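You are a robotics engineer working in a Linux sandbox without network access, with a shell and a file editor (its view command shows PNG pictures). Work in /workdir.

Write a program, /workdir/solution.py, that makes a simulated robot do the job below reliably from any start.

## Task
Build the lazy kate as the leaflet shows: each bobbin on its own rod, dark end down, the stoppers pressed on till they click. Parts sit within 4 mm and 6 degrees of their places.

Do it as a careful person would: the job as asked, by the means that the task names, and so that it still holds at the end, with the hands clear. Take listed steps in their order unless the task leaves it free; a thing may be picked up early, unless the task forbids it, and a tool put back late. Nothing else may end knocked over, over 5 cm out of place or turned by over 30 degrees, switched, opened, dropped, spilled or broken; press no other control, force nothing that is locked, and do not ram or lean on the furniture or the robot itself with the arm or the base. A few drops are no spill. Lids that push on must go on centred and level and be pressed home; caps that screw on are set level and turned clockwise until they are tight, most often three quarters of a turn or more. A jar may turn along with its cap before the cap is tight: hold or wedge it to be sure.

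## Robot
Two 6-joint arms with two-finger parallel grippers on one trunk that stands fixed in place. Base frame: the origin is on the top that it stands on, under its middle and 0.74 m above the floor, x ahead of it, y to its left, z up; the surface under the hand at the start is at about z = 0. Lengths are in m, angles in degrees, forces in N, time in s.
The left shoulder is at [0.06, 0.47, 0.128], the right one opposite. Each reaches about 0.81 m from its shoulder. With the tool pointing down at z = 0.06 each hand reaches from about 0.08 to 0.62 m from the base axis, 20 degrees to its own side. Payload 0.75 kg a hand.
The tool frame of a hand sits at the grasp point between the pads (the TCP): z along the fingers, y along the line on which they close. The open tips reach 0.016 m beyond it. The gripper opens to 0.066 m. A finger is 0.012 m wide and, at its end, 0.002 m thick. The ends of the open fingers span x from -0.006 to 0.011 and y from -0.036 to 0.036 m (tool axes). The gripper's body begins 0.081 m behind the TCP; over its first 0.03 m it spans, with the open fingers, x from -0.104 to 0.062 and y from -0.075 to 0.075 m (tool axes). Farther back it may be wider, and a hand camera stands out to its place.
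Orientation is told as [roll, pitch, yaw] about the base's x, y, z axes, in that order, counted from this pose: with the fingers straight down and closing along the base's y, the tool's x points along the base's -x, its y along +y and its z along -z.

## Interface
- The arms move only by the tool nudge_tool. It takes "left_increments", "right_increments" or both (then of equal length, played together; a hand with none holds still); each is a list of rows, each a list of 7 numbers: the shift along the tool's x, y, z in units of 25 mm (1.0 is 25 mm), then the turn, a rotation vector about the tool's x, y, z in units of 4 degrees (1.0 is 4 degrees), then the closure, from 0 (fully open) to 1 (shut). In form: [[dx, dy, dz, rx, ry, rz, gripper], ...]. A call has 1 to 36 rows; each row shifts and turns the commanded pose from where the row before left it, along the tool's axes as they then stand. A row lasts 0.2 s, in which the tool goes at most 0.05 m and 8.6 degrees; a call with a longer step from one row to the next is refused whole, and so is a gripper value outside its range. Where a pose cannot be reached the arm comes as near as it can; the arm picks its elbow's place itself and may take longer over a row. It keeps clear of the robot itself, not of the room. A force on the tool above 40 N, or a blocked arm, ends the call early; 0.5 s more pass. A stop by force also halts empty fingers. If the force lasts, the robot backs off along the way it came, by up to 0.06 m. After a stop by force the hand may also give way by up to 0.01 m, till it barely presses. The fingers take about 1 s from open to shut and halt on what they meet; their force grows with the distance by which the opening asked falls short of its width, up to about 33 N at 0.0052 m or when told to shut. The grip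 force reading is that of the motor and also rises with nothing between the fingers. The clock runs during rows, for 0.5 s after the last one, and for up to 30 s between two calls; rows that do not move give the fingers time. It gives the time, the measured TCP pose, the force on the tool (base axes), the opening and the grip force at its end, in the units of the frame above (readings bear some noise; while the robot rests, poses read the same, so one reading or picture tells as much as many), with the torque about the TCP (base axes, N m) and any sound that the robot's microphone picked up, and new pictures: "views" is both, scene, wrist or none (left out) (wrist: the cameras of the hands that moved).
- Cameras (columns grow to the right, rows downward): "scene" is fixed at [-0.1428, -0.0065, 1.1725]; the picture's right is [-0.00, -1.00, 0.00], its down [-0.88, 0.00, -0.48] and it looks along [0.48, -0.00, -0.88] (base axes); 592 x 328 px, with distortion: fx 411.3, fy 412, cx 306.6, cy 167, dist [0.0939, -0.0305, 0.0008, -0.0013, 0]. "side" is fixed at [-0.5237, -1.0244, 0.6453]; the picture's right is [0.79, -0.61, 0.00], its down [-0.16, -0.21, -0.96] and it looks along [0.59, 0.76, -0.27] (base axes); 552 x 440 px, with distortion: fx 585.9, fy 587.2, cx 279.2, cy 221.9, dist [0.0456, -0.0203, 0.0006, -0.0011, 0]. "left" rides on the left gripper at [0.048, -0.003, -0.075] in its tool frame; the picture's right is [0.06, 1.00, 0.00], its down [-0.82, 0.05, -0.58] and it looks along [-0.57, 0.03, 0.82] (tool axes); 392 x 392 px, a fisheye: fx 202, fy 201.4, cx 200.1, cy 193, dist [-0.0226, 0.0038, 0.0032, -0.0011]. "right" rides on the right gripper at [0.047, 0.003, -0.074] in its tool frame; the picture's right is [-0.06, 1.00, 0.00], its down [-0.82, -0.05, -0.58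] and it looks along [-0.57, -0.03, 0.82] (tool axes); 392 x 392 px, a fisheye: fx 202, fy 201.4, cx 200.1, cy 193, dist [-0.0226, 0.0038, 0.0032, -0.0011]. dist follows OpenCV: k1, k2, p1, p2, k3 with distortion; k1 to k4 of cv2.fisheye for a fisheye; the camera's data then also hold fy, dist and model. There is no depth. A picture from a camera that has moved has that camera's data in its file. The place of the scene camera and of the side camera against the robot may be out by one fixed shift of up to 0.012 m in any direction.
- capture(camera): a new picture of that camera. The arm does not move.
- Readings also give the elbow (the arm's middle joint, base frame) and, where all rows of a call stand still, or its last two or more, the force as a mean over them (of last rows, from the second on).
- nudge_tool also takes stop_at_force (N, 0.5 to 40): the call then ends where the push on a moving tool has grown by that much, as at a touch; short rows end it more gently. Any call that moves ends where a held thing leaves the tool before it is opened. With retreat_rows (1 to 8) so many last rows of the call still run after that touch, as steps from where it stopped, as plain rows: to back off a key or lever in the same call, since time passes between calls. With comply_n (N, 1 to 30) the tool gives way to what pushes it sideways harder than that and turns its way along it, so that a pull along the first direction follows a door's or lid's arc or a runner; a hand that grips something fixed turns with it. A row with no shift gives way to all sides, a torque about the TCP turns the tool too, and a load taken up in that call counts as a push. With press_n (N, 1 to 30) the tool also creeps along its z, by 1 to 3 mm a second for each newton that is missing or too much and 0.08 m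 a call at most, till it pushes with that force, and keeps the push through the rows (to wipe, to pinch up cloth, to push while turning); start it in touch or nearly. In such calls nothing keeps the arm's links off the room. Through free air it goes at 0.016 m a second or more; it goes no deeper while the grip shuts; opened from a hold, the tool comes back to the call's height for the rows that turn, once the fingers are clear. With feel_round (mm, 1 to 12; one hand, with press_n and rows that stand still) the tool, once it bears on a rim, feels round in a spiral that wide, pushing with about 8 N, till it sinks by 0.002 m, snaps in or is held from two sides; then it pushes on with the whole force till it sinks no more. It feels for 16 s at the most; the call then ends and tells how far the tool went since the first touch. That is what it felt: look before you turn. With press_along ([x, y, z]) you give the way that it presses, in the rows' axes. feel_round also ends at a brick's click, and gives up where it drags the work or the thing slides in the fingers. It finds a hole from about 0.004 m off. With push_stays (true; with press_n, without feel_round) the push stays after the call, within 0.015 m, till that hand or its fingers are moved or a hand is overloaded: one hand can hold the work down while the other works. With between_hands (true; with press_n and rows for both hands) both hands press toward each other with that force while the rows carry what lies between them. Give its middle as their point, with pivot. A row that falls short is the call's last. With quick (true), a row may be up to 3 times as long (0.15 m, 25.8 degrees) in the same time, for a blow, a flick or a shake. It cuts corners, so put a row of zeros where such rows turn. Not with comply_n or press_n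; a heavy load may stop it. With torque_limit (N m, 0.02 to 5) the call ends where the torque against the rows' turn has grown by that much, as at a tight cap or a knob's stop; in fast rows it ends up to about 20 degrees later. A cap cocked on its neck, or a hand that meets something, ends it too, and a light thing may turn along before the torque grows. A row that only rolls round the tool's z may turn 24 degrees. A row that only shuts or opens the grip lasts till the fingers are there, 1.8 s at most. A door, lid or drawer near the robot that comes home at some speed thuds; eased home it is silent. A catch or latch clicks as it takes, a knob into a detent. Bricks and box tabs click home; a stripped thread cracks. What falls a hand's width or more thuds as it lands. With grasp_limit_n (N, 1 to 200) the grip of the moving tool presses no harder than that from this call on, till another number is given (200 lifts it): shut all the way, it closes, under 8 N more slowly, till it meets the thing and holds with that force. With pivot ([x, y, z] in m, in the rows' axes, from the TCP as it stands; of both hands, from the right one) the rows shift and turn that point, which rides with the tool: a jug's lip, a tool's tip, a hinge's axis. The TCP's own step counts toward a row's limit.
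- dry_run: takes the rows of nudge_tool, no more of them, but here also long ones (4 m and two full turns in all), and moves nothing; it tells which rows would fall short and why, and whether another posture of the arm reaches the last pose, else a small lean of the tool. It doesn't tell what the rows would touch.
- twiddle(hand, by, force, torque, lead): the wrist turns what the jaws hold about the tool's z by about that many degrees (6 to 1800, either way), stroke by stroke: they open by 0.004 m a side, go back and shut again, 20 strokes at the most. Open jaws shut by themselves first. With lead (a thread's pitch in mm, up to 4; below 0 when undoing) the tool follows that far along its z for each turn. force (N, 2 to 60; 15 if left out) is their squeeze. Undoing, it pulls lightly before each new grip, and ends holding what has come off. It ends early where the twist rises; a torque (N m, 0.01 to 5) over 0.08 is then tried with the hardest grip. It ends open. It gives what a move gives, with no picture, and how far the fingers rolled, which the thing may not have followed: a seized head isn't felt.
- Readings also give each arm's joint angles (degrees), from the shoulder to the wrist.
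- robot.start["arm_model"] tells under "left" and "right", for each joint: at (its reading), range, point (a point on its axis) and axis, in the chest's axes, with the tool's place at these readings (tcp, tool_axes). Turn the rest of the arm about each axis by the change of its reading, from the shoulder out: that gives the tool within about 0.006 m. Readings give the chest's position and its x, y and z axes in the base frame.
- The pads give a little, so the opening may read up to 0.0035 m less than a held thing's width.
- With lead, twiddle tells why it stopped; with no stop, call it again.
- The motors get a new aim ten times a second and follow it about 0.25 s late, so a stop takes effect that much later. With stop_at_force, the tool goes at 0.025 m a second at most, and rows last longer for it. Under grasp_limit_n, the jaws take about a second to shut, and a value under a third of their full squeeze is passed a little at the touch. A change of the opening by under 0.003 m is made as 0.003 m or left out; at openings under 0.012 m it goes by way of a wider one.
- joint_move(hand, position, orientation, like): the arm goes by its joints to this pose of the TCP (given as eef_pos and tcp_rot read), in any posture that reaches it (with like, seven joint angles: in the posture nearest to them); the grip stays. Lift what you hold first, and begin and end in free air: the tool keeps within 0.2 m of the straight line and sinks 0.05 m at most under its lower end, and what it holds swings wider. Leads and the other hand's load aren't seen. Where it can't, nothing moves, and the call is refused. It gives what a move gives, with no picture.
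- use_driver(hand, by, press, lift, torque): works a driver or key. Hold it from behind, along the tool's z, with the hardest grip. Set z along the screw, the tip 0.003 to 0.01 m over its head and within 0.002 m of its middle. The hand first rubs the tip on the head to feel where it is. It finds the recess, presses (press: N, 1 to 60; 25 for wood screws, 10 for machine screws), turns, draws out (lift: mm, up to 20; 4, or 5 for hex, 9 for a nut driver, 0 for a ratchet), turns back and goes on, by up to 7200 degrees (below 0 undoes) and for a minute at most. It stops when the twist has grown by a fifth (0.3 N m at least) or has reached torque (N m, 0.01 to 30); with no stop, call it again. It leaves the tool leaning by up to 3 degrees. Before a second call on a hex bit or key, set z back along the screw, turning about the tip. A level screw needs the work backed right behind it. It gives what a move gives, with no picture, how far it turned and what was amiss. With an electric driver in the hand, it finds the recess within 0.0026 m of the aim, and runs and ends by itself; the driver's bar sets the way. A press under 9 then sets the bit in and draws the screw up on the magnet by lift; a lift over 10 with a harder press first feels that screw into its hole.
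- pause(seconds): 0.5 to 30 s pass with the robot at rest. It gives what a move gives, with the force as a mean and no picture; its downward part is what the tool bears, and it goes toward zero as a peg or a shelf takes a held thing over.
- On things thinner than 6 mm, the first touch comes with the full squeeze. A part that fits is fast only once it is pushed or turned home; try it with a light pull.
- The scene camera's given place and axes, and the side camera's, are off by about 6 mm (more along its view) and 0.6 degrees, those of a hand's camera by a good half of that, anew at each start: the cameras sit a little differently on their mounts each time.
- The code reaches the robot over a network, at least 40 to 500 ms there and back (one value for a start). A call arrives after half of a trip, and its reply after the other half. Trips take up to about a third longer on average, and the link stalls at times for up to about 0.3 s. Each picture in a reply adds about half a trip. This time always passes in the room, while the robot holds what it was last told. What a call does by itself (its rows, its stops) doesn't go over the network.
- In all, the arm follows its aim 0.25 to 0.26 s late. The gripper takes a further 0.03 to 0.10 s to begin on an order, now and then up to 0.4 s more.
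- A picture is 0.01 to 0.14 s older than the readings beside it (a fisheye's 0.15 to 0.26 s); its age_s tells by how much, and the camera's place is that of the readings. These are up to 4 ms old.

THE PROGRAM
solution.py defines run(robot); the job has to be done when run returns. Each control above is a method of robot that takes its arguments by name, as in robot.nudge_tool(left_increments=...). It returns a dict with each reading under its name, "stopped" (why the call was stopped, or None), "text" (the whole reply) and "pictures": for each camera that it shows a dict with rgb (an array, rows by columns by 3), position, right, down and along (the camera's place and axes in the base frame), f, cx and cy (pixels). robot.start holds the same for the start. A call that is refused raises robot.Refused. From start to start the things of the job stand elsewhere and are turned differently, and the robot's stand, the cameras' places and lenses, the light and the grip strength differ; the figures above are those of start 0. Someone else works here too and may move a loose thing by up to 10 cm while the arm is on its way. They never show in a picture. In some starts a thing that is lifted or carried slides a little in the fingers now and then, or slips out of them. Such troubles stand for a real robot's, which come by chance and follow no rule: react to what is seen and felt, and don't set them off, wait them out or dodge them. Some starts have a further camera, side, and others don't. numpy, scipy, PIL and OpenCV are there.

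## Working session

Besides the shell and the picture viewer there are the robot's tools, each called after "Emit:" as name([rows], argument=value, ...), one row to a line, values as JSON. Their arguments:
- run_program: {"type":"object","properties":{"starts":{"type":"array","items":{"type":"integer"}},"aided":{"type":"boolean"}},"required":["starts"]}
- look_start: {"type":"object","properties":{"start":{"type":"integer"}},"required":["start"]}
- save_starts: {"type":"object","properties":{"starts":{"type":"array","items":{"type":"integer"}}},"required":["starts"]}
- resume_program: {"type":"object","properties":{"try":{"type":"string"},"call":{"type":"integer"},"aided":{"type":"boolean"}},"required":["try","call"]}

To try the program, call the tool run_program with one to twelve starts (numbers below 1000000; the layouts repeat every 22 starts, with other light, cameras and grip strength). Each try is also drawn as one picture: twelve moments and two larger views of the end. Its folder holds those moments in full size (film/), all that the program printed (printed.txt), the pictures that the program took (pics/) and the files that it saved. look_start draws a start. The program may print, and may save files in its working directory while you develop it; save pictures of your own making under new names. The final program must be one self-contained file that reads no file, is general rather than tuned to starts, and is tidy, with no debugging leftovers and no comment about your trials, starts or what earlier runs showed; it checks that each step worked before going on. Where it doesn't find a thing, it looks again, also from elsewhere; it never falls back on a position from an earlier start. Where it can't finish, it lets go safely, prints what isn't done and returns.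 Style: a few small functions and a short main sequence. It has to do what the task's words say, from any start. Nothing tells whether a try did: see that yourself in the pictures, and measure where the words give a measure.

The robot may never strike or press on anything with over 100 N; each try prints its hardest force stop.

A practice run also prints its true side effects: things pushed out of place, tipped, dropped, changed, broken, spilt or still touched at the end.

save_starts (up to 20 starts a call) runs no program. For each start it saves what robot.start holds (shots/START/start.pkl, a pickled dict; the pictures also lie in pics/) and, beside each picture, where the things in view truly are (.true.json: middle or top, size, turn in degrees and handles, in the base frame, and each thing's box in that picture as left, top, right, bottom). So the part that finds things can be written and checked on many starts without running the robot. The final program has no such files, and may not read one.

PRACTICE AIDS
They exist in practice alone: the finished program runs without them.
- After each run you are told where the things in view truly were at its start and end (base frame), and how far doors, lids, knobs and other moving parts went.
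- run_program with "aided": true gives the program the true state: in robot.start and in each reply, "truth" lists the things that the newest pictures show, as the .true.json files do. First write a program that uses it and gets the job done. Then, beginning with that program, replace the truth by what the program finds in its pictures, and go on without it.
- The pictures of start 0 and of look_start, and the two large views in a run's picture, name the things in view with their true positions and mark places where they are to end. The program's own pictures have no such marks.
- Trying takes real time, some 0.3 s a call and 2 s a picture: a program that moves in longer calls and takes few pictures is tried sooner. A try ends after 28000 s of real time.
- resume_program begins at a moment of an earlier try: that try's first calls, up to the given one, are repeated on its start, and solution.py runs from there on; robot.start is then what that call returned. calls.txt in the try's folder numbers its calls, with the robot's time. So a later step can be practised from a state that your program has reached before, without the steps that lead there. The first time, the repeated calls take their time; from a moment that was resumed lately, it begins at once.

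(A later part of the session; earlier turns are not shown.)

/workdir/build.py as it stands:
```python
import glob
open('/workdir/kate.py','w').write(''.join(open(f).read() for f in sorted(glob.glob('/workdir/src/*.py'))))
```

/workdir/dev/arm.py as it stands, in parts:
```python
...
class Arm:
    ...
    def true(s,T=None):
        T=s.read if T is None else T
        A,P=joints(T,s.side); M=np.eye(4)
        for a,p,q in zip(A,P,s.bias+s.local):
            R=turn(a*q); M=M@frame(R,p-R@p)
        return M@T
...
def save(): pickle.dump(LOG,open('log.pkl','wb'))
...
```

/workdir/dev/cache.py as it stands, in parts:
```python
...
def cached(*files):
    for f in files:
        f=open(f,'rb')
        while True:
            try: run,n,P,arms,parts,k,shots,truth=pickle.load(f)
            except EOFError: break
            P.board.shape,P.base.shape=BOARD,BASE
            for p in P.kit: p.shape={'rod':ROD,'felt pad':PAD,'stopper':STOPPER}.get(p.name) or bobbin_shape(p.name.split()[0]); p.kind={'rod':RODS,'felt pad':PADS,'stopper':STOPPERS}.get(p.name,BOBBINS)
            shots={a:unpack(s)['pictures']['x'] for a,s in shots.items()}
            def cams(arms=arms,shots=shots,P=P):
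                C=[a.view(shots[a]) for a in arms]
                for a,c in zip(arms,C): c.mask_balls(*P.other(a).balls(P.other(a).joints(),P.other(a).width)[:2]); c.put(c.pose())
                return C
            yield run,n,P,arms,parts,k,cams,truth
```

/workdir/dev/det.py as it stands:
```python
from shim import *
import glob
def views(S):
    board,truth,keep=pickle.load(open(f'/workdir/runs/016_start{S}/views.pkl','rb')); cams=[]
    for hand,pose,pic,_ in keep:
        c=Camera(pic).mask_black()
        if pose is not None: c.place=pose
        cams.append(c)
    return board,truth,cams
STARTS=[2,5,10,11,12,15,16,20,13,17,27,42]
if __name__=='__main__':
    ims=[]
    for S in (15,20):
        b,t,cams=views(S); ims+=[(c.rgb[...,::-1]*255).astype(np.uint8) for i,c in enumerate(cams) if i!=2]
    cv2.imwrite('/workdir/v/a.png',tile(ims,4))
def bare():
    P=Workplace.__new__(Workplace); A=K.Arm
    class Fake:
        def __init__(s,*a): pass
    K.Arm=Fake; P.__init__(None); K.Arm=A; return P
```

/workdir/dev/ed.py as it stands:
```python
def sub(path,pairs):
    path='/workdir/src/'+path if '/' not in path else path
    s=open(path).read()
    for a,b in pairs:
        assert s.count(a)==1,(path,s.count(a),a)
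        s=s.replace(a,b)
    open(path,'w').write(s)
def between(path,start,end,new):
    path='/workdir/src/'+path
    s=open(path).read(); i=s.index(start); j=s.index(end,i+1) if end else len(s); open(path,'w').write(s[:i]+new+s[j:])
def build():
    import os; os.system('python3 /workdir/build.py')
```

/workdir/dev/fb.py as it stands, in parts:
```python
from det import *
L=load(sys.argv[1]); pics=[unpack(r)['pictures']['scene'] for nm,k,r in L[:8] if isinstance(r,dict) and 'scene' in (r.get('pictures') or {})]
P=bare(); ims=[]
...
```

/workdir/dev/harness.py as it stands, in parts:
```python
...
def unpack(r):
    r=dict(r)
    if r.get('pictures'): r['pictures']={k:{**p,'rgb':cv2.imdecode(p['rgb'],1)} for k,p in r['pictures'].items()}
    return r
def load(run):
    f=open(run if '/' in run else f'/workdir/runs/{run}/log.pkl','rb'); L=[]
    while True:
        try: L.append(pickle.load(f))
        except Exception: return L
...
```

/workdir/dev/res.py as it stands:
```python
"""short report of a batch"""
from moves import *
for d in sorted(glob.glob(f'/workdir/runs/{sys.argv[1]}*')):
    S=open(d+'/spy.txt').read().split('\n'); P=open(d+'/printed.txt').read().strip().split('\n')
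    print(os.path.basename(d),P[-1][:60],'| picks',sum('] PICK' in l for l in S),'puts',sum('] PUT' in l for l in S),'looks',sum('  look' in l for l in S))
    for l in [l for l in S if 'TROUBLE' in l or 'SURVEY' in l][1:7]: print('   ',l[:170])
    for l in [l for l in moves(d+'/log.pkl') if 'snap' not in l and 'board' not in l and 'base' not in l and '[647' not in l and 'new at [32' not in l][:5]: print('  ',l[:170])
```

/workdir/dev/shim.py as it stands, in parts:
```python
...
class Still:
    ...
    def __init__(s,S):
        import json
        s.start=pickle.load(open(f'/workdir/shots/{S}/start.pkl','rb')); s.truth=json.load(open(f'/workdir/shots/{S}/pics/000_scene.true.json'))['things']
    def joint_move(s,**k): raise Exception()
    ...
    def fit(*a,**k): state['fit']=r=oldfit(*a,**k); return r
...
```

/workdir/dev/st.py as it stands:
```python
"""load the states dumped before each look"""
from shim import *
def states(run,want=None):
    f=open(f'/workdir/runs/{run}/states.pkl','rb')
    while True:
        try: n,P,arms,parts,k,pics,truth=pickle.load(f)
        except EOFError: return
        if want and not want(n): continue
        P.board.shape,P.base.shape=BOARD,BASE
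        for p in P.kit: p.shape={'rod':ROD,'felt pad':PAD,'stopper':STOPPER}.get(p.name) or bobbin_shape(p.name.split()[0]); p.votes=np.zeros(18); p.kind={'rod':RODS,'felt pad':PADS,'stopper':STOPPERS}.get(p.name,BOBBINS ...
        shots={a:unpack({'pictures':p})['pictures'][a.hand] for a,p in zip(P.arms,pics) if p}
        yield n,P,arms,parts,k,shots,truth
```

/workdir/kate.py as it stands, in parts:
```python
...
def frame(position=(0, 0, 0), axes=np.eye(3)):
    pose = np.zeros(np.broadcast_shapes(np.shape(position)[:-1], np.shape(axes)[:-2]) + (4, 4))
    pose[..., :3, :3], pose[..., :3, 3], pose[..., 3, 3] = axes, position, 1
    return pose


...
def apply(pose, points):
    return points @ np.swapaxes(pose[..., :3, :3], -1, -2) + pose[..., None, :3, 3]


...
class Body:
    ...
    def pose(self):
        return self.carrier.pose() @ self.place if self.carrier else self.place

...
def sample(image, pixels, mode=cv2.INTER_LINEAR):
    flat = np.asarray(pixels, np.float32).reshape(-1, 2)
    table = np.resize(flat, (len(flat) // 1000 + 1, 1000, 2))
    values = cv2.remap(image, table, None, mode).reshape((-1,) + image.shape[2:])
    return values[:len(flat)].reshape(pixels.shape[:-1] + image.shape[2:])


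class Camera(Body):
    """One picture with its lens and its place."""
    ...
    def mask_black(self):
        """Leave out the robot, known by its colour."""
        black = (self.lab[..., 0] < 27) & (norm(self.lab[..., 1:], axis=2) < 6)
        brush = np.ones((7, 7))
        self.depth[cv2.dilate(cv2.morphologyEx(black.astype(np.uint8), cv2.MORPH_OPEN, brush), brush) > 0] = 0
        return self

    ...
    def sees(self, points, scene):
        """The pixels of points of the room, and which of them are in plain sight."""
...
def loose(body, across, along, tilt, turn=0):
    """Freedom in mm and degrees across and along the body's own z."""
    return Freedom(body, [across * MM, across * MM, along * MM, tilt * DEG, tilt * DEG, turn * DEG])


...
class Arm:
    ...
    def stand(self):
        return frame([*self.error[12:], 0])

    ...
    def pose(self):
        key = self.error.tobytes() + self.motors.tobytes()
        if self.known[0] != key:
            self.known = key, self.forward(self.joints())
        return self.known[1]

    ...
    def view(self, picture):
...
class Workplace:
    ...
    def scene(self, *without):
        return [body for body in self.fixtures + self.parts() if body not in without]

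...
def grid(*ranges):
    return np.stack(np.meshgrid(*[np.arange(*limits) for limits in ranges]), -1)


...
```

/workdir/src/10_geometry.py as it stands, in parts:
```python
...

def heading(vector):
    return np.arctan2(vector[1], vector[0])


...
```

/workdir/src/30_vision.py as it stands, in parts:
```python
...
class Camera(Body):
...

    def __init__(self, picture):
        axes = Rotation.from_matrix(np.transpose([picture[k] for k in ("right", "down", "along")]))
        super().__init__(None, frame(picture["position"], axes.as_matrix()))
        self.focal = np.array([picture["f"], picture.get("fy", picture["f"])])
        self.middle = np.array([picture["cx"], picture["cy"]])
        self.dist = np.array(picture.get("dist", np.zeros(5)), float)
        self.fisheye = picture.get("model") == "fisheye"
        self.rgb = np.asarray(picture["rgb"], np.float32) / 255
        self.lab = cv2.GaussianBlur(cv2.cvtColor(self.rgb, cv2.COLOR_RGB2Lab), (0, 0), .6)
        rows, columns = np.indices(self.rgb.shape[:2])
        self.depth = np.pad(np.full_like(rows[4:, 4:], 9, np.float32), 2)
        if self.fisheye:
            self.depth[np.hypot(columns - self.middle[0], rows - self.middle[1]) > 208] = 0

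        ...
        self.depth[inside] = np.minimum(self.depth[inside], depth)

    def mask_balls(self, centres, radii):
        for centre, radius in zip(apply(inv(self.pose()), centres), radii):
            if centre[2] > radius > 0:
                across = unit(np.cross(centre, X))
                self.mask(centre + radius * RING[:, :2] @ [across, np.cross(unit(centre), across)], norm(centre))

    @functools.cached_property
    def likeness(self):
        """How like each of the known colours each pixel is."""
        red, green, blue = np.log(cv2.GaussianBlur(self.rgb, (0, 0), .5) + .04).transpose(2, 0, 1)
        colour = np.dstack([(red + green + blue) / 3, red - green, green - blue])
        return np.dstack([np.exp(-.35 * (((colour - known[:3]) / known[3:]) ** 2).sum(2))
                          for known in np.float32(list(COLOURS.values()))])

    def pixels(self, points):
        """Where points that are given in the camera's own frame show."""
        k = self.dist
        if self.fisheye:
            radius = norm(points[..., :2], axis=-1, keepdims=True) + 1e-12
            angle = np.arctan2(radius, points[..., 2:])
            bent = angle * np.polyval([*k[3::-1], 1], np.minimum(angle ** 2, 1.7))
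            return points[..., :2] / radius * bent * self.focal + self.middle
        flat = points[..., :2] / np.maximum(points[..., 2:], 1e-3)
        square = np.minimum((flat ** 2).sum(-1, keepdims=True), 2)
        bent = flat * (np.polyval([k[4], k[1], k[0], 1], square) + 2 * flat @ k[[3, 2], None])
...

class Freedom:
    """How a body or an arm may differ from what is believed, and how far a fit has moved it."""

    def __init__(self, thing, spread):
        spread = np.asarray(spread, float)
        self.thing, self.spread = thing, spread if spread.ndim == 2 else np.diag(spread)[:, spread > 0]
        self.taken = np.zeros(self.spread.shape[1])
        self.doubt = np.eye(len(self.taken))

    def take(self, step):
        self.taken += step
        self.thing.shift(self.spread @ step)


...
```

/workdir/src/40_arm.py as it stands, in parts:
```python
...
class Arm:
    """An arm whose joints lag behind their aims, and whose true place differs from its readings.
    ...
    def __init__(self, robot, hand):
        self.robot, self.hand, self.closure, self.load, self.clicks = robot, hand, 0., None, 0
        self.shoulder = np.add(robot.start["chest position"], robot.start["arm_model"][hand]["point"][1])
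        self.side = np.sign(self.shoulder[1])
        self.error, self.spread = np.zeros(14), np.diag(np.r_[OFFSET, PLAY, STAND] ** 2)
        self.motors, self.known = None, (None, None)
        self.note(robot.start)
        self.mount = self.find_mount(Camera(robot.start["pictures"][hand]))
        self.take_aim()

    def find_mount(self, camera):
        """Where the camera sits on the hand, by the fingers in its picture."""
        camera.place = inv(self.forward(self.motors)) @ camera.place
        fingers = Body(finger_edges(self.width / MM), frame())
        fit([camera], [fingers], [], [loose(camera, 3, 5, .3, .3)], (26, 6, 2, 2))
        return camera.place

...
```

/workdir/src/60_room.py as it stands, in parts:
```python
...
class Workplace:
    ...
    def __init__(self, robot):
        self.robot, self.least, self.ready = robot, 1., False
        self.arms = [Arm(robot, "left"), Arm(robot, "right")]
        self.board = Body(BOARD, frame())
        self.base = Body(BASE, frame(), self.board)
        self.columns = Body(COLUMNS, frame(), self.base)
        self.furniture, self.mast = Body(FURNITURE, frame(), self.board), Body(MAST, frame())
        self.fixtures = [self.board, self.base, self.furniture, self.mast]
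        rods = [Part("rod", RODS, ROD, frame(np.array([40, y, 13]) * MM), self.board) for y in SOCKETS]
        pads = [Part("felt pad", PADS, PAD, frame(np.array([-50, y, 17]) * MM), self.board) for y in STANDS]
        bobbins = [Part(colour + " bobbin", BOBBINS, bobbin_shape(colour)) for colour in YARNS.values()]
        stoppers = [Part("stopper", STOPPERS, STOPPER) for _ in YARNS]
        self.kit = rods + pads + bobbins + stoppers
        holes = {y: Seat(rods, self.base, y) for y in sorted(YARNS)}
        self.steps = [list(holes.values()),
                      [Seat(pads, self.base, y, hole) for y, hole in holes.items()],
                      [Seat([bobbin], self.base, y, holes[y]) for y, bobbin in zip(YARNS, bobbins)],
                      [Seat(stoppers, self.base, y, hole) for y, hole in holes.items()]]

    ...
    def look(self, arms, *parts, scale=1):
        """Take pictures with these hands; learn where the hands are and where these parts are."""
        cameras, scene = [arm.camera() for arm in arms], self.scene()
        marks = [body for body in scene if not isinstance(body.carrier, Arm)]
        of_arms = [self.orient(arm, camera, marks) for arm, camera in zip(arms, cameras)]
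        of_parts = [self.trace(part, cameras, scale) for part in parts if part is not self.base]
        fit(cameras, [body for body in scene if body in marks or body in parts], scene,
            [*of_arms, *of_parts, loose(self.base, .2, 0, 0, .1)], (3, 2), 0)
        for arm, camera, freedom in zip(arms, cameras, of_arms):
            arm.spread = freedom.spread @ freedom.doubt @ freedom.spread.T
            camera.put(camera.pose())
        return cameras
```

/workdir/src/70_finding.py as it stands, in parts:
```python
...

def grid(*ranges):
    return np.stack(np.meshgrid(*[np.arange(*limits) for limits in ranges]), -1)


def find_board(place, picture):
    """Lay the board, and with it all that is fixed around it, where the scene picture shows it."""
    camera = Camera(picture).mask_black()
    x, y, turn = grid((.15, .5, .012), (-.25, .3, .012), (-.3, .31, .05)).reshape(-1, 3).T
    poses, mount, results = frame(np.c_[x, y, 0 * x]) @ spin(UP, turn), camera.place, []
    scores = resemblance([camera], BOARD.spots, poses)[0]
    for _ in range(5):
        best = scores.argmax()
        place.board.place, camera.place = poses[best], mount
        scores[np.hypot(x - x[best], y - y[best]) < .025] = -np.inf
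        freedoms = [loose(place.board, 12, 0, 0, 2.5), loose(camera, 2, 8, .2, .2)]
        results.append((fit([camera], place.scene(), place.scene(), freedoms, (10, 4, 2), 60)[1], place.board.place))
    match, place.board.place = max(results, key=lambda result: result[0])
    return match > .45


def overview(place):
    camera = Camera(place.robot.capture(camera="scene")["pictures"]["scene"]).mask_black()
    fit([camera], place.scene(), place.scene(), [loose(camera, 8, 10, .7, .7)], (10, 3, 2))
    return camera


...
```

Emit:
save_starts(starts=[139,140,141,142,143,144,145,146,147,148,149,150,151,152,153,154,155,156,157,158])

```text
shots/139: start.pkl, pics/000_scene.true.json, pics/000_right.true.json, pics/000_left.true.json, pics/000_side.true.json
shots/140: start.pkl, pics/000_scene.true.json, pics/000_right.true.json, pics/000_left.true.json, pics/000_side.true.json
shots/141: start.pkl, pics/000_scene.true.json, pics/000_right.true.json, pics/000_left.true.json, pics/000_side.true.json
shots/142: start.pkl, pics/000_scene.true.json, pics/000_right.true.json, pics/000_left.true.json, pics/000_side.true.json
shots/143: start.pkl, pics/000_scene.true.json, pics/000_right.true.json, pics/000_left.true.json, pics/000_side.true.json
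shots/144: start.pkl, pics/000_scene.true.json, pics/000_right.true.json, pics/000_left.true.json, pics/000_side.true.json
shots/145: start.pkl, pics/000_scene.true.json, pics/000_right.true.json, pics/000_left.true.json, pics/000_side.true.json
shots/146: start.pkl, pics/000_scene.true.json, pics/000_right.true.json, pics/000_left.true.json, pics/000_side.true.json
shots/147: start.pkl, pics/000_scene.true.json, pics/000_right.true.json, pics/000_left.true.json, pics/000_side.true.json
shots/148: start.pkl, pics/000_scene.true.json, pics/000_right.true.json, pics/000_left.true.json, pics/000_side.true.json
shots/149: start.pkl, pics/000_scene.true.json, pics/000_right.true.json, pics/000_left.true.json, pics/000_side.true.json
shots/150: start.pkl, pics/000_scene.true.json, pics/000_right.true.json, pics/000_left.true.json, pics/000_side.true.json
shots/151: start.pkl, pics/000_scene.true.json, pics/000_right.true.json, pics/000_left.true.json, pics/000_side.true.json
shots/152: start.pkl, pics/000_scene.true.json, pics/000_right.true.json, pics/000_left.true.json, pics/000_side.true.json
shots/153: start.pkl, pics/000_scene.true.json, pics/000_right.true.json, pics/000_left.true.json, pics/000_side.true.json
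shots/154: start.pkl, pics/000_scene.true.json, pics/000_right.true.json, pics/000_left.true.json, pics/000_side.true.json
shots/155: start.pkl, pics/000_scene.true.json, pics/000_right.true.json, pics/000_left.true.json, pics/000_side.true.json
shots/156: start.pkl, pics/000_scene.true.json, pics/000_right.true.json, pics/000_left.true.json, pics/000_side.true.json
shots/157: start.pkl, pics/000_scene.true.json, pics/000_right.true.json, pics/000_left.true.json, pics/000_side.true.json
shots/158: start.pkl, pics/000_scene.true.json, pics/000_right.true.json, pics/000_left.true.json, pics/000_side.true.json
```

```bash
cd /workdir/dev; cat > cast.py <<'E'
"""colours of mat, pine, walnut in the start pictures of all saved starts"""
from det import *
import json
def starts(): return sorted(int(os.path.basename(d)) for d in glob.glob('/workdir/shots/*') if os.path.exists(d+'/start.pkl'))
def start(S):
    st=pickle.load(open(f'/workdir/shots/{S}/start.pkl','rb')); T=json.load(open(f'/workdir/shots/{S}/pics/000_scene.true.json'))['things']
    r=[t for t in T if t['name']=='napkin basket' or t['name']=='lazy kate board' or t['name']=='lazy kate base']
    y=r[0]['centre'][1]+(.63 if r[0]['name']=='napkin basket' else 0)
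    return st,T,frame((.325,y,0))
def logs(c,u):
    r,g,b=np.log(sample(c.rgb,u)+.04).T; return np.c_[(r+g+b)/3,r-g,g-b]
if __name__=='__main__':
  np.set_printoptions(precision=2); A=[]; M=[]
  for S in starts():
    st,T,B=start(S); c=Camera(st['pictures']['scene']).mask_black(); row=[]
    for pts in (grid((-.25,-.16,.02),(-.3,.3,.02),(0,1)),grid((-.08,-.06,.01),(-.3,.1,.01),(.009,1)),grid((-.02,.021,.01),(-.1,.1,.01),(.039,1))):
        u,ok=c.sees(apply(B,pts.reshape(-1,3)),[]); row.append(np.median(logs(c,u[ok]),0) if ok.any() else [np.nan]*3)
    A.append(row); row=[]
    for h in ('left','right'):
        c=Camera(st['pictures'][h]).mask_black(); u,ok=c.sees(grid((0,.48,.01),(-.7,.7,.01),(0,1)).reshape(-1,3),[]); L=logs(c,u[ok]); row.append(np.median(L[L[:,1]<np.percentile(L[:,1],40)],0))
    M.append(row)
  A=np.array(A); M=np.array(M); print(len(A))
  for i,n in enumerate(('mat','pine','walnut')): print(n,*np.nanpercentile(A[:,i],[0,5,50,95,100],axis=0).T, 'sd',np.nanstd(A[:,i],0),'sd rel. to mat',np.nanstd(A[:,i]-A[:,0],0),'rel. to pine',np.nanstd(A[:,i]-A[:,1],0))
  for i in (0,1): print('hand mat',*np.nanpercentile(M[:,i],[0,5,50,95,100],axis=0).T,'sd rel. scene',np.nanstd(M[:,i]-A[:,0],0))
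  i=starts().index(60); print(A[i],M[i])
E
python3 cast.py
```

```text
99
mat [-1.07 -0.93 -0.81 -0.68 -0.62] [-0.31 -0.27 -0.22 -0.17 -0.13] [0.06 0.07 0.11 0.14 0.18] sd [0.08 0.03 0.02] sd rel. to mat [0. 0. 0.] rel. to pine [0.06 0.01 0.01]
pine [-0.58 -0.46 -0.32 -0.18 -0.05] [0.02 0.07 0.11 0.16 0.19] [0.17 0.19 0.23 0.27 0.3 ] sd [0.09 0.03 0.02] sd rel. to mat [0.06 0.01 0.01] rel. to pine [0. 0. 0.]
walnut [-1.24 -1.08 -0.96 -0.84 -0.72] [0.07 0.27 0.32 0.36 0.41] [0.04 0.24 0.29 0.33 0.36] sd [0.08 0.04 0.04] sd rel. to mat [0.04 0.03 0.03] rel. to pine [0.05 0.03 0.03]
hand mat [-0.97 -0.84 -0.64 -0.41 -0.17] [-0.3  -0.25 -0.22 -0.17 -0.15] [0.06 0.07 0.11 0.14 0.15] sd rel. scene [0.15 0.04 0.02]
hand mat [-0.96 -0.9  -0.74 -0.61 -0.46] [-0.27 -0.25 -0.21 -0.16 -0.12] [0.06 0.07 0.11 0.15 0.16] sd rel. scene [0.1  0.03 0.03]
[[-0.81 -0.13  0.18]
 [-0.26  0.19  0.3 ]
 [-0.9   0.41  0.36]] [[-0.83 -0.22  0.13]
 [-0.75 -0.17  0.14]]
```

```bash
cd /workdir/dev; python3 - <<'E'
from ed import *
sub('30_vision.py',[
('def __init__(self, picture):','def __init__(self, picture, gains=1):'),
('self.rgb = np.asarray(picture["rgb"], np.float32) / 255','self.rgb = np.float32(np.minimum(np.asarray(picture["rgb"]) / 255 * gains, 1))'),
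('''    @functools.cached_property
    def likeness(self):
        """How like each of the known colours each pixel is."""
        red, green, blue = np.log(cv2.GaussianBlur(self.rgb, (0, 0), .5) + .04).transpose(2, 0, 1)
        colour = np.dstack([(red + green + blue) / 3, red - green, green - blue])
        return np.dstack([np.exp(-.35 * (((colour - known[:3]) / known[3:]) ** 2).sum(2))
                          for known in np.float32(list(COLOURS.values()))])
''','''    @functools.cached_property
    def colours(self):
        red, green, blue = np.log(cv2.GaussianBlur(self.rgb, (0, 0), .5) + .04).transpose(2, 0, 1)
        return np.dstack([(red + green + blue) / 3, red - green, green - blue])

    @functools.cached_property
    def likeness(self):
        """How like each of the known colours each pixel is."""
        return np.dstack([np.exp(-.35 * (((self.colours - known[:3]) / known[3:]) ** 2).sum(2))
                          for known in np.float32(list(COLOURS.values()))])
'''),
('''class Freedom:''','''def white_balance(picture):
    """Gains for red, green and blue that give the mat, which covers much of the table, its known colour."""
    camera = Camera(picture).mask_black()
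    pixels, seen = camera.sees(grid((0, .48, .01), (-.7, .7, .01), (0, 1)).reshape(-1, 3), [])
    colours = sample(camera.colours, pixels[seen])
    greenish = colours[colours[:, 1] < np.percentile(colours[:, 1], 3) + .15]
    _, red, blue = np.median(greenish, 0) - COLOURS["mat"][:3]
    return np.exp([-red, 0, blue])


class Freedom:''')])
sub('10_geometry.py',[('''def heading(''','''def grid(*ranges):
    return np.stack(np.meshgrid(*[np.arange(*limits) for limits in ranges]), -1)


def heading(''')])
sub('70_finding.py',[('''def grid(*ranges):
    return np.stack(np.meshgrid(*[np.arange(*limits) for limits in ranges]), -1)


''',''),
('camera = Camera(picture).mask_black()','camera = Camera(picture, place.gains).mask_black()'),
('["pictures"]["scene"]).mask_black()','["pictures"]["scene"], place.gains).mask_black()'),
('''    for _ in range(5):
        best = scores.argmax()
        place.board''','''    for _ in range(12):
        best = scores.argmax()
        place.board''')])
sub('40_arm.py',[
('''        self.mount = self.find_mount(Camera(robot.start["pictures"][hand]))
''','''        self.gains = white_balance(robot.start["pictures"][hand])
        self.mount = self.find_mount(Camera(robot.start["pictures"][hand]))
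'''),
('        camera = Camera(picture)\n','        camera = Camera(picture, self.gains)\n')])
sub('60_room.py',[('''        self.arms = [Arm(robot, "left"), Arm(robot, "right")]
''','''        self.gains = white_balance(robot.start["pictures"]["scene"])
        self.arms = [Arm(robot, "left"), Arm(robot, "right")]
''')])
build()
sub('/workdir/dev/det.py',[("K.Arm=Fake; P.__init__(None); K.Arm=A; return P","W=K.white_balance; K.white_balance=lambda p:1; K.Arm=Fake; P.__init__(type('R',(),{'start':{'pictures':{'scene':0}}})); K.Arm=A; K.white_balance=W; return P"),
("        c=Camera(pic).mask_black()\n","        c=Camera(pic,white_balance(st['pictures'][hand if hand in ('left','right') else 'scene'])).mask_black()\n"),
("cams=[]\n    for hand","cams=[]; st=pickle.load(open(f'/workdir/shots/{S}/start.pkl','rb'))\n    for hand")])
sub('/workdir/dev/st.py',[("        P.board.shape,P.base.shape=BOARD,BASE\n","        P.board.shape,P.base.shape=BOARD,BASE\n        for o in (P,*P.arms): o.__dict__.setdefault('gains',1)\n")])
sub('/workdir/dev/cache.py',[("            P.board.shape,P.base.shape=BOARD,BASE\n","            P.board.shape,P.base.shape=BOARD,BASE\n            for o in (P,*P.arms): o.__dict__.setdefault('gains',1)\n")])
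E
cat > fb2.py <<'E'
from cast import *
old=K.fit; R=[]
def f(c,b,s,fr,*a):
    r=old(c,b,s,fr,*a); R.append((r[1],*P.board.place[:2,3])); return r
K.fit=f; out=[]
for S in starts()[int(sys.argv[1])::2]:
    st,T,B=start(S); P=bare(); P.gains=white_balance(st['pictures']['scene']); R.clear(); find_board(P,st['pictures']['scene'])
    A=np.array(R); e=P.board.place[:2,3]-B[:2,3]; same=norm(A[:,1:]-P.board.place[:2,3],axis=1)<.02
    c=Camera(st['pictures']['scene'],P.gains).mask_black(); u,ok=c.sees(apply(P.board.place,grid((-.08,-.06,.01),(-.3,.1,.01),(.009,1)).reshape(-1,3)),[])
    out.append((S,A[:,0].max(),A[~same,0].max(initial=0),same.argmax(),*e*1e3,*np.median(logs(c,u[ok]),0)[1:]))
np.save(f'/tmp/fb{sys.argv[1]}.npy',out)
E
export OMP_NUM_THREADS=1 OPENBLAS_NUM_THREADS=1
time (python3 fb2.py 0 & python3 fb2.py 1; wait); python3 - <<'E'
import numpy as np; np.set_printoptions(precision=2,suppress=True,linewidth=200)
A=np.vstack([np.load('/tmp/fb0.npy'),np.load('/tmp/fb1.npy')]); print('S best wrong rank ex ey pine'); print(np.percentile(A,[0,5,50,95,100],axis=0)); print(A[np.argsort(A[:,1])[:6]]); print(A[A[:,0]==60])
E
```

```text
S best wrong rank ex ey pine
[[  0.     0.65   0.42   0.   -23.54 -30.58   0.01   0.2 ]
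 [  4.9    0.72   0.45   0.   -16.88 -16.75   0.09   0.21]
 [109.     0.77   0.49   0.    -0.11  -2.24   0.11   0.22]
 [153.1    0.81   0.52   0.    16.67  12.97   0.11   0.23]
 [158.     0.83   0.53   0.    24.71  18.99   0.11   0.23]]
[[ 16.     0.65   0.42   0.     3.29   6.31   0.1    0.21]
 [145.     0.71   0.48   0.   -11.91  -1.49   0.1    0.21]
 [124.     0.71   0.44   0.    -5.37  18.99   0.11   0.22]
 [112.     0.71   0.46   0.    -9.49  -1.16   0.1    0.22]
 [146.     0.71   0.46   0.    14.71  -2.7    0.1    0.22]
 [107.     0.72   0.44   0.     2.35  -4.83   0.1    0.22]]
[[60.    0.78  0.47  0.   23.26 -2.97  0.11  0.22]]
real	1m37.375s
user	2m41.143s
sys	0m25.553s
```

```bash
cd /workdir/dev; cat > wb.py <<'E'
from st import *
from cast import logs
np.set_printoptions(precision=2)
for run in sys.argv[1:]:
    L=load(run); st=unpack(L[0][2]); G={k:white_balance(st['pictures'][k]) for k in ('left','right','scene')}; H={'left':[],'right':[]}; O=[]; last=None; stands=[]
    caps=[n for n,(nm,k,r) in enumerate(L) if nm=='capture']
    for n,P,arms,parts,k,shots,truth in states(run):
        while caps and caps[0]<=n:
            m=caps.pop(0)
            if last and m>12:
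                c=Camera(unpack(L[m][2])['pictures']['scene'],G['scene']).mask_black(); O.append(fit([c],last.scene(),last.scene(),[loose(c,8,10,.7,.7)],(10,3,2)))
        last=P
        if n%4: continue
        stands.append(np.mean([a.error[12:] for a in P.arms],0)*1e3)
        for a in arms:
            a.gains=G[a.hand]; c=a.view(shots[a]); u,ok=c.sees(apply(P.board.place,grid((-.1,.1,.01),(-.3,.15,.01),(.009,1)).reshape(-1,3)),P.scene())
            if ok.sum()>50: H[a.hand].append(np.median(logs(c,u[ok]),0))
    O=np.array(O); b=[t for t in truth if 'kate b' in t['name']]
    print(run,*[(-np.log(G[h])[0].round(2),np.log(G[h])[2].round(2),np.median(H[h],0)) for h in H],'overview',O.min(0),np.median(O,0),'stand',stands[1].round(),stands[-1].round(),b and ((P.board.place[:2,3]-b[0]['centre'][:2])*1e3).round(),flush=True)
E
export OMP_NUM_THREADS=1 OPENBLAS_NUM_THREADS=1
(python3 wb.py 020_start46 020_start48 020_start50 020_start54 020_start57 019_start3 > /tmp/a.txt & python3 wb.py 020_start58 020_start59 020_start61 020_start62 020_start63 020_start65 > /tmp/b.txt; wait); cat /tmp/a.txt /tmp/b.txt | sed 's/np.float[0-9]*//g; s/array//g; s/, dtype=float32//g'; python3 res.py 020 | grep -v "^$" | cut -c1-200 | head -50
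```

```text
020_start46 ((0.02), (0.03), ([-0.31,  0.11,  0.22])) ((0.01), (0.03), ([-0.45,  0.11,  0.23])) overview [385.    0.6] [674.     0.69] stand [ 2. 22.] [ 1. 22.] [ 4. 21.]
020_start48 ((0.09), (0.07), ([-0.27,  0.1 ,  0.21])) ((-0.01), (0.0), ([-0.33,  0.11,  0.23])) overview [370.     0.63] [644.5    0.73] stand [  3. -13.] [  0. -15.] [ -3. -16.]
020_start50 ((0.0), (0.01), ([-0.32,  0.08,  0.21])) ((0.05), (0.02), ([-0.39,  0.11,  0.23])) overview [548.     0.53] [739.     0.69] stand [12.  4.] [14.  4.] [6. 7.]
020_start54 ((0.02), (0.01), ([-0.2 ,  0.07,  0.19])) ((0.0), (0.01), ([-0.34,  0.11,  0.23])) overview [604.     0.53] [772.     0.71] stand [19. 10.] [19.  9.] [15.  9.]
020_start57 ((-0.01), (0.03), ([-0.19,  0.1 ,  0.22])) ((0.0), (0.01), ([-0.43,  0.11,  0.23])) overview [571.     0.57] [769.5    0.67] stand [15.  3.] [14.  2.] [15.  4.]
019_start3 ((0.05), (0.03), ([-0.15,  0.05,  0.2 ])) ((-0.0), (0.03), ([-0.3 ,  0.11,  0.23])) overview [638.     0.48] [775.     0.71] stand [ 15. -15.] [ 14. -16.] [ 15. -19.]
020_start58 ((-0.04), (-0.01), ([-0.19,  0.08,  0.21])) ((-0.01), (0.01), ([-0.37,  0.11,  0.23])) overview [629.     0.52] [829.     0.66] stand [3. 7.] [3. 8.] [4. 5.]
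020_start59 ((-0.01), (-0.0), ([-0.21,  0.09,  0.22])) ((0.01), (0.01), ([-0.32,  0.11,  0.23])) overview [605.     0.58] [749.    0.7] stand [-0.  1.] [-1.  2.] [-2.  3.]
020_start61 ((0.01), (-0.01), ([-0.14,  0.06,  0.2 ])) ((0.01), (-0.0), ([-0.31,  0.11,  0.23])) overview [508.     0.58] [802.     0.66] stand [-13. -16.] [-15. -18.] [-11. -14.]
020_start62 ((0.01), (-0.02), ([-0.25,  0.06,  0.19])) ((-0.04), (-0.03), ([-0.36,  0.11,  0.23])) overview [472.    0.6] [723.     0.75] stand [-9. -6.] [-12.  -6.] [-11.  -7.]
020_start63 ((0.04), (0.04), ([-0.31,  0.11,  0.22])) ((-0.0), (-0.01), ([-0.29,  0.11,  0.23])) overview [465.     0.57] [781.     0.73] stand [1. 3.] [2. 4.] [-1.  4.]
020_start65 ((0.03), (0.0), ([-0.17,  0.05,  0.19])) ((-0.01), (-0.02), ([-0.41,  0.11,  0.23])) overview [535.    0.5] [748.     0.68] stand [-6.  3.] [-9.  1.] [-8. -3.]
020_start46 The lazy kate is built. | picks 14 puts 1 looks 188
    [456 988s] TROUBLE in pick the stopper is not where it should be
    [460 996s] SURVEY
     456 t988 stopper new at [156. 208.  13.] hand 139 mm away
020_start48 The lazy kate is built. | picks 13 puts 1 looks 167
020_start50 The lazy kate is built. | picks 13 puts 1 looks 182
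020_start54 The lazy kate is built. | picks 15 puts 2 looks 191
    [567 1424s] TROUBLE in pick things are not as they were by the stopper
    [571 1433s] SURVEY
020_start57 The lazy kate is built. | picks 13 puts 1 looks 186
020_start58 The lazy kate is built. | picks 13 puts 1 looks 170
    [119 263s] SURVEY
020_start59 The lazy kate is built. | picks 13 puts 1 looks 164
020_start60 Not done: the right rod, the middle rod, the left rod, the r | picks 4 puts 1 looks 352
    [41 169s] SURVEY
    [98 401s] SURVEY
    [200 710s] TROUBLE in insert the rod is not where it should be
    [206 720s] SURVEY
    [243 887s] SURVEY
    [279 1088s] TROUBLE in pick the rod is not where it should be
     147 t594 bobbin new at [ 348. -521.   50.] hand 383 mm away
     147 t594 bobbin new at [ 205. -408.   59.] hand 278 mm away
     147 t594 rod new at [378. 130.  88.] hand 94 mm away
     147 t594 pad new at [277.  16.  21.] hand 145 mm away
     147 t594 pad new at [281.  83.  21.] hand 145 mm away
020_start61 The lazy kate is built. | picks 13 puts 1 looks 163
020_start62 The lazy kate is built. | picks 14 puts 2 looks 162
020_start63 The lazy kate is built. | picks 15 puts 2 looks 184
    [381 873s] TROUBLE in pick the orange bobbin is not where it should be
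    [385 880s] SURVEY
     381 t873 bobbin new at [ 388. -170.   59.] hand 140 mm away
020_start65 The lazy kate is built. | picks 13 puts 1 looks 163
```

```bash
cd /workdir/dev; python3 - <<'E'
from ed import *
sub('70_finding.py',[('''    for _ in range(12):
        best = scores.argmax()
        place.board''','''    for _ in range(8):
        best = scores.argmax()
        place.board'''),('return match > .45','return match > .58')])
sub('60_room.py',[('''            camera.put(camera.pose())
''','''            camera.put(camera.pose())
        self.mast.place = np.mean([arm.stand() for arm in self.arms], 0)
''')])
build()
E
cd ../runs; grep -B2 -A14 "^\[119 263s\] SURVEY" 020_start58/spy.txt | cut -c1-170 | grep -v found; echo; grep -B5 -A22 "TROUBLE" 020_start54/spy.txt | grep -v found | cut -c1-170; echo; grep "in hand" 020_start{46,48,50,54,57,58,59,61,62,63,65}/spy.txt | grep -v "moved \[ *-*0\. *-*0\. *-*0\. *-*0\. *-*0\. *-*0\. *\]" | cut -c1-150;  grep -c "in hand" 020_start*/spy.txt | tr '\n' ' '
```

```text
[118 263s] SEATED ([0.325, 0.155, 0.092], 0, [0.017, 0.167]) False
[119 263s]   stock st 0.08/0.3
[119 263s] SURVEY
[124 281s]   look lr 1656 0.71 d 2 1  
[125 281s]   stock 
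[127 288s]   look l 1021 0.69 d 2  
[130 296s]   look r 1219 0.74 d 1  
[131 301s]   locate 1.02 stopper l88.4/0 e[ 4.   5.2 -2.5]
[131 301s]   axis stopper l0.2/0 e[ 3.2  5.2 -0.4] [387. 393. 510.]
[131 301s] PICK felt pad left [280. 245.  21.] grip 55 az -0 tilt 55 least 1
[134 314s]   look l 577 0.72 d 1 felt pad l0.4/0 e[ 6.4  5.  -0.2] 
[134 314s]   stock 
[136 317s]   look l 459 0.67 d 1 felt pad l0.5/0 e[ 6.9  5.1 -0.3] 
[138 320s]   look l 269 0.64 d 1 felt pad l0.6/0 e[ 6.7  4.9 -0. ] 
[141 327s]   look l 516 0.73 d 1 felt pad l1.0/0 e[5.8 4.8 0.1] 
[141 327s]   width 0.0357

[564 1409s] PICK stopper left [165. 143.  11.] grip 50 az -47 tilt 40 least 1
[567 1424s]   look l 269 0.51 d 3 stopper l90.0/94 e[14.5  8.3 -1.3] 
[567 1424s]   axis stopper l90.8/94 e[15.7  6.9 -2. ] [1121. 1156. 1221.]
[567 1424s]   judge 1.14 shows 0.67 0.73
[567 1424s]   stock 
[567 1424s] TROUBLE in pick things are not as they were by the stopper
[571 1433s] SURVEY
[575 1448s]   look lr 1274 0.62 d 3 3  
[576 1448s]   stock 
[577 1448s]   stock 
[577 1448s] PICK stopper left [167. 143.  10.] grip 90 az -145 tilt 10 least 1
[579 1457s]   look l 416 0.57 d 1 stopper l91.3/94 e[14.3  7.2 -2.1] 
[579 1457s]   axis stopper l90.5/94 e[14.3  7.3 -1.9] [1684. 1699. 1864.]
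[579 1457s]   judge 1.13 shows 0.68 0.69
[579 1457s]   stock 
[581 1461s]   look l 359 0.55 d 0 stopper l90.7/94 e[14.7  6.6 -1.8] 
[581 1461s]   judge 1.18 shows 0.78 0.71
[583 1464s]   look l 261 0.59 d 1 stopper l90.8/94 e[15.3  6.  -1.6] 
[583 1464s]   judge 1.16 shows 0.78 0.70
[586 1470s]   look l 253 0.64 d 1 stopper l95.6/94 e[15.3  6.9 -1.6] 
[586 1470s]   width 0.0238
[586 1470s] INSERT the left stopper
[588 1483s]   way 0 az 0
[591 1493s]   look lr 736 0.64 d 1 1 stopper l0.6/1 e[14.1  8.7  1. ]; rod l1.1/0 e[14.4  9.3  1.7] @[-2.3 -0.6 28.3] F[-0.9  1.9  0.5]
[594 1500s]   in hand moved [-0.  0.  0. -0. -0. -0.] agree 0.47
[594 1500s]   look lr 797 0.62 d 1 1 stopper l1.1/1 e[13.9  8.9 -0.1]; rod l1.0/0 e[14.5  9.4  1.3] @[-1.8  0.2 13.7] F[ 0.1 -0.5  1.4]
[597 1508s]   look lr 778 0.62 d 1 0 stopper l1.7/2 e[13.8  9.2 -0.1]; rod l1.1/0 e[14.3  9.4  1.8] @[ 0.4 -0.1  4.1] F[-0.2  0.7  0.8]

020_start46/spy.txt:[498 1086s]   in hand moved [ 0.  -0.1 -0.  -0.  -0.   0. ] agree 0.50
020_start48/spy.txt:[105 234s]   in hand moved [ 0.4 -0.   0.1 -0.   0.1  0. ] agree 0.49
020_start48/spy.txt:[141 325s]   in hand moved [ 0.   0.1  0.  -0.   0.   0. ] agree 0.50
020_start48/spy.txt:[296 642s]   in hand moved [ 5.3  0.2  3.1  0.8  3.4 -1. ] agree 0.52
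020_start48/spy.txt:[414 894s]   in hand moved [-1.2 -0.5  0.3 -1.7  7.6  1.6] agree 0.53
020_start48/spy.txt:[420 907s]   in hand moved [-0.  -0.   0.1 -0.  -0.   0. ] agree 0.45
020_start50/spy.txt:[192 463s]   in hand moved [ 0.5  1.   0.6 -0.1  3.   0.1] agree 0.55
020_start50/spy.txt:[224 557s]   in hand moved [ 0.  -0.2 -0.   0.   0.  -0. ] agree 0.52
020_start54/spy.txt:[259 688s]   in hand moved [ 0.   0.3  0.  -0.   0.   0. ] agree 0.49
020_start54/spy.txt:[262 696s]   in hand moved [ 0.  -0.1 -0.  -0.   0.   0. ] agree 0.49
020_start54/spy.txt:[271 714s]   in hand moved [ 0.  -0.3 -0.   0.   0.1 -0. ] agree 0.51
020_start54/spy.txt:[461 1189s]   in hand moved [-0.   0.1 -0.  -0.  -0.   0. ] agree 0.46
020_start54/spy.txt:[496 1266s]   in hand moved [-0.  -0.  -0.1  0.  -0.1 -0. ] agree 0.47
020_start54/spy.txt:[508 1293s]   in hand moved [ 0.4  0.6  0.8 -2.   4.7  1.6] agree 0.49
020_start54/spy.txt:[511 1299s]   in hand moved [-0.  -0.1  0.   0.  -0.  -0. ] agree 0.53
020_start54/spy.txt:[517 1313s]   in hand moved [-1.5 -0.2  1.5 -1.1 10.8  1. ] agree 0.42
020_start54/spy.txt:[600 1513s]   in hand moved [ 1.1  0.2 -0.4  0.  -7.3  2.8] agree 0.42
020_start57/spy.txt:[177 391s]   in hand moved [-0.4 -0.2  3.3  0.1  4.1 -0.2] agree 0.53
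020_start57/spy.txt:[180 398s]   in hand moved [ 1.2 -0.1 -4.2 -0.  -4.1  0. ] agree 0.56
020_start57/spy.txt:[268 596s]   in hand moved [ 0.  -0.3 -0.1 -0.   0.   0. ] agree 0.53
020_start57/spy.txt:[349 773s]   in hand moved [ 0.7 -1.1 -5.   0.1 -0.3  0.1] agree 0.37
020_start57/spy.txt:[513 1123s]   in hand moved [ 0.1  0.  -0.   0.   0.1 -0. ] agree 0.42
020_start57/spy.txt:[522 1143s]   in hand moved [ 0.  -0.1 -0.   0.   0.  -0. ] agree 0.46
020_start57/spy.txt:[525 1148s]   in hand moved [-2.  -0.7 -0.  -3.1 11.4  3.2] agree 0.46
020_start57/spy.txt:[573 1248s]   in hand moved [ 0.   0.1  0.  -0.   0.   0. ] agree 0.46
020_start57/spy.txt:[576 1253s]   in hand moved [-0.   0.1  0.  -0.  -0.   0. ] agree 0.46
020_start58/spy.txt:[197 440s]   in hand moved [ 0.   0.   0.   0.   0.2 -0. ] agree 0.49
020_start58/spy.txt:[232 540s]   in hand moved [ 0.  -0.1 -0.   0.   0.  -0. ] agree 0.50
020_start63/spy.txt:[516 1167s]   in hand moved [-0.  -0.  -0.1 -0.  -0.1  0. ] agree 0.48
020_start63/spy.txt:[528 1192s]   in hand moved [-0.   0.3 -1.  -0.8 -5.   0.6] agree 0.56
020_start65/spy.txt:[444 1115s]   in hand moved [ 0.   0.   1.3 -0.8  4.6  0.7] agree 0.64
020_start46/spy.txt:1 020_start48/spy.txt:14 020_start50/spy.txt:2 020_start54/spy.txt:15 020_start57/spy.txt:21 020_start58/spy.txt:4 020_start59/spy.txt:0 020_start60/spy.txt:17 020_start61/spy.txt:0 020_start62/spy.txt:3 020_start63/spy.txt:3 020_start65/spy.txt:1 
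```

```bash
cd /workdir/dev; for a in "020_start54 490 523" "020_start57 510 531" "020_start57 340 356" "020_start48 408 424"; do bash sp.sh $a 175 | grep -v "stock\|judge"; echo; done; cat sp.sh
```

```text
[492 1252s] look r 228 0.50 d 1 stopper l1.2/0 e[13.9 9.7 -0.1] 
[492 1252s] width 0.0242
[492 1252s] INSERT the middle stopper
[493 1259s] way 0 az 60
[496 1266s] in hand moved [-0. -0. -0.1 0. -0.1 -0. ] agree 0.47
[496 1266s] look lr 1531 0.66 d 1 3 stopper l2.6/1 e[14.5 8.9 -0.2] @[-1.6 -2.6 23.2] F[ 0.2 -0.6 1.9]
[499 1274s] look lr 1471 0.64 d 1 1 stopper l1.6/4 e[14.9 9.3 -0.8] @[ 1.3 -1.3 5.4] F[0.2 0.9 1.4]
[502 1281s] look lr 1485 0.65 d 0 1 stopper l0.8/2 e[14.4 9.5 -0.1] @[-0.9 1.6 6.4] F[-0.5 -0.4 0.4]
[505 1288s] look lr 1486 0.65 d 0 2 stopper l1.8/2 e[14.3 9.5 -0.1] @[-0.8 -0.3 4.2] F[0.1 0.7 1.8]
[508 1293s] in hand moved [ 0.4 0.6 0.8 -2. 4.7 1.6] agree 0.49
[508 1293s] look lr 1459 0.62 d 0 1 stopper l2.7/1 e[13.7 9.1 -0.6] @[-2.4 -0.3 -2.3] F[0.3 0.6 6.3]
[511 1299s] in hand moved [-0. -0.1 0. 0. -0. -0. ] agree 0.53
[511 1299s] look lr 1491 0.65 d 0 1 stopper l0.7/1 e[14.6 9.6 -0.4] @[1.4 1.8 9. ] F[-0.4 -1.1 -1.1]
[514 1307s] look lr 1504 0.65 d 0 1 stopper l1.8/2 e[14.4 9.7 0.3] @[ 0.4 0.1 11.7] F[-0.1 -0.3 1.8]
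[517 1313s] in hand moved [-1.5 -0.2 1.5 -1.1 10.8 1. ] agree 0.42
[517 1313s] look lr 1430 0.60 d 0 1 stopper l7.3/1 e[15.4 10.5 -0.3] @[ 1.3 -1.4 -1.8] F[1. 1.9 7.3]
[520 1318s] look lr 1457 0.63 d 0 2 stopper l0.8/1 e[14.4 9.5 -1.1] @[4.2 1.9 5.2] F[-1. 1. -3.1]
[523 1325s] look lr 1509 0.65 d 0 1 stopper l2.0/0 e[14.4 9.9 -0.2] @[ 2.6 -0.7 12.2] F[0.8 0.4 2.1]

[510 1117s] way 0 az 59
[513 1123s] in hand moved [ 0.1 0. -0. 0. 0.1 -0. ] agree 0.42
[513 1123s] look lr 1538 0.65 d 2 3 stopper l0.5/1 e[13.3 4.7 -0.6] @[ 2. -0.4 26.8] F[-0.2 -0.4 1.4]
[516 1130s] look lr 1490 0.66 d 2 1 stopper l0.9/1 e[12.6 4.3 -0.4] @[ 2.8 1.3 10. ] F[0.6 0.8 1.2]
[519 1136s] in hand moved [ 0. 0. 0. -0. 0. 0.] agree 0.40
[519 1136s] look lr 1489 0.63 d 1 1 stopper l0.1/1 e[13.3 4.3 -0.7] @[-2.3 0.2 2.7] F[0.4 0. 0.9]
[522 1143s] in hand moved [ 0. -0.1 -0. 0. 0. -0. ] agree 0.46
[522 1143s] look lr 1510 0.64 d 1 0 stopper l1.5/1 e[13.2 3.7 -0.6] @[-0. -0.4 4.8] F[-0.2 -1.7 0.8]
[525 1148s] in hand moved [-2. -0.7 -0. -3.1 11.4 3.2] agree 0.46
[525 1148s] look lr 1453 0.62 d 0 1 stopper l11.4/1 e[13.6 5.1 0.2] @[-0.8 -0.8 -4.1] F[0.7 0.7 2. ]
[528 1153s] in hand moved [-0. -0. 0. 0. 0. -0.] agree 0.44
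[528 1153s] look lr 1364 0.59 d 0 1 stopper l1.0/7 e[14.9 3.3 -0.1] @[ -0.2 -0.3 -11.7] F[2.7 3.3 1.1]

[341 755s] look r 180 0.58 d 1 teal bobbin l7.4/8 e[13.1 4.2 0.5] 
[345 762s] look r 167 0.65 d 1 teal bobbin l6.9/7 e[13.9 4.3 0.8] 
[345 762s] width 0.0439
[345 762s] INSERT the right teal bobbin
[346 767s] way 0 az 19
[349 773s] in hand moved [ 0.7 -1.1 -5. 0.1 -0.3 0.1] agree 0.37
[349 773s] look lr 1048 0.56 d 2 5 teal bobbin l0.5/0 e[13.3 3.7 0.5] @[-0.2 -0.9 25.5] F[-1. -0.8 0.6]
[352 781s] in hand moved [ 0. 0. 0. 0. 0. -0.] agree 0.37
[352 781s] look lr 1050 0.55 d 1 1 teal bobbin l0.8/0 e[13.7 3.8 0.3] @[ 0.7 -1.1 9.4] F[0.4 0.7 0.9]
[355 788s] in hand moved [-0. -0. -0. 0. 0. -0.] agree 0.40
[355 788s] look lr 1057 0.54 d 1 1 teal bobbin l0.2/0 e[14.1 3.7 1.3] @[-0.2 1.1 5.4] F[ 0.1 -0.6 0.7]

[410 881s] look r 220 0.68 d 1 stopper l1.0/1 e[ -3.6 -12.1 -0.8] 
[410 881s] width 0.0237
[410 881s] INSERT the right stopper
[411 886s] way 0 az 60
[414 894s] in hand moved [-1.2 -0.5 0.3 -1.7 7.6 1.6] agree 0.53
[414 894s] look lr 1682 0.65 d 2 3 stopper l8.1/2 e[ -3.8 -15.8 0.6] @[-1.2 -6.2 28.3] F[-0.2 -0.2 0.7]
[417 901s] look lr 1608 0.63 d 1 1 stopper l0.2/6 e[ -3.8 -16.3 -0.3] @[-0.8 -1.1 12.4] F[ 0.1 -0.5 1.4]
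[420 907s] in hand moved [-0. -0. 0.1 -0. -0. 0. ] agree 0.45
[420 907s] look lr 1587 0.63 d 1 0 stopper l0.2/6 e[ -3.3 -16.2 0.1] @[0.7 1.1 3.8] F[-0.4 0.7 1.4]
[423 914s] in hand moved [-0. 0. 0. -0. -0. 0.] agree 0.45
[423 914s] look lr 1588 0.62 d 0 1 stopper l0.7/7 e[ -4.1 -16.4 -0.3] @[ 1.1 -1.2 3. ] F[-0.5 0. 1.1]

#!/bin/bash
# sp.sh RUN FROM TO : spy lines of calls FROM..TO
awk -v a=$2 -v b=$3 '{n=substr($1,2)+0; if(n>=a&&n<=b)print}' /workdir/runs/$1/spy.txt | grep -v stock | sed 's/felt pad/pad/g; s/  */ /g; s/; rod l[^@]*@/ @/' | cut -c1-${4:-130}
```

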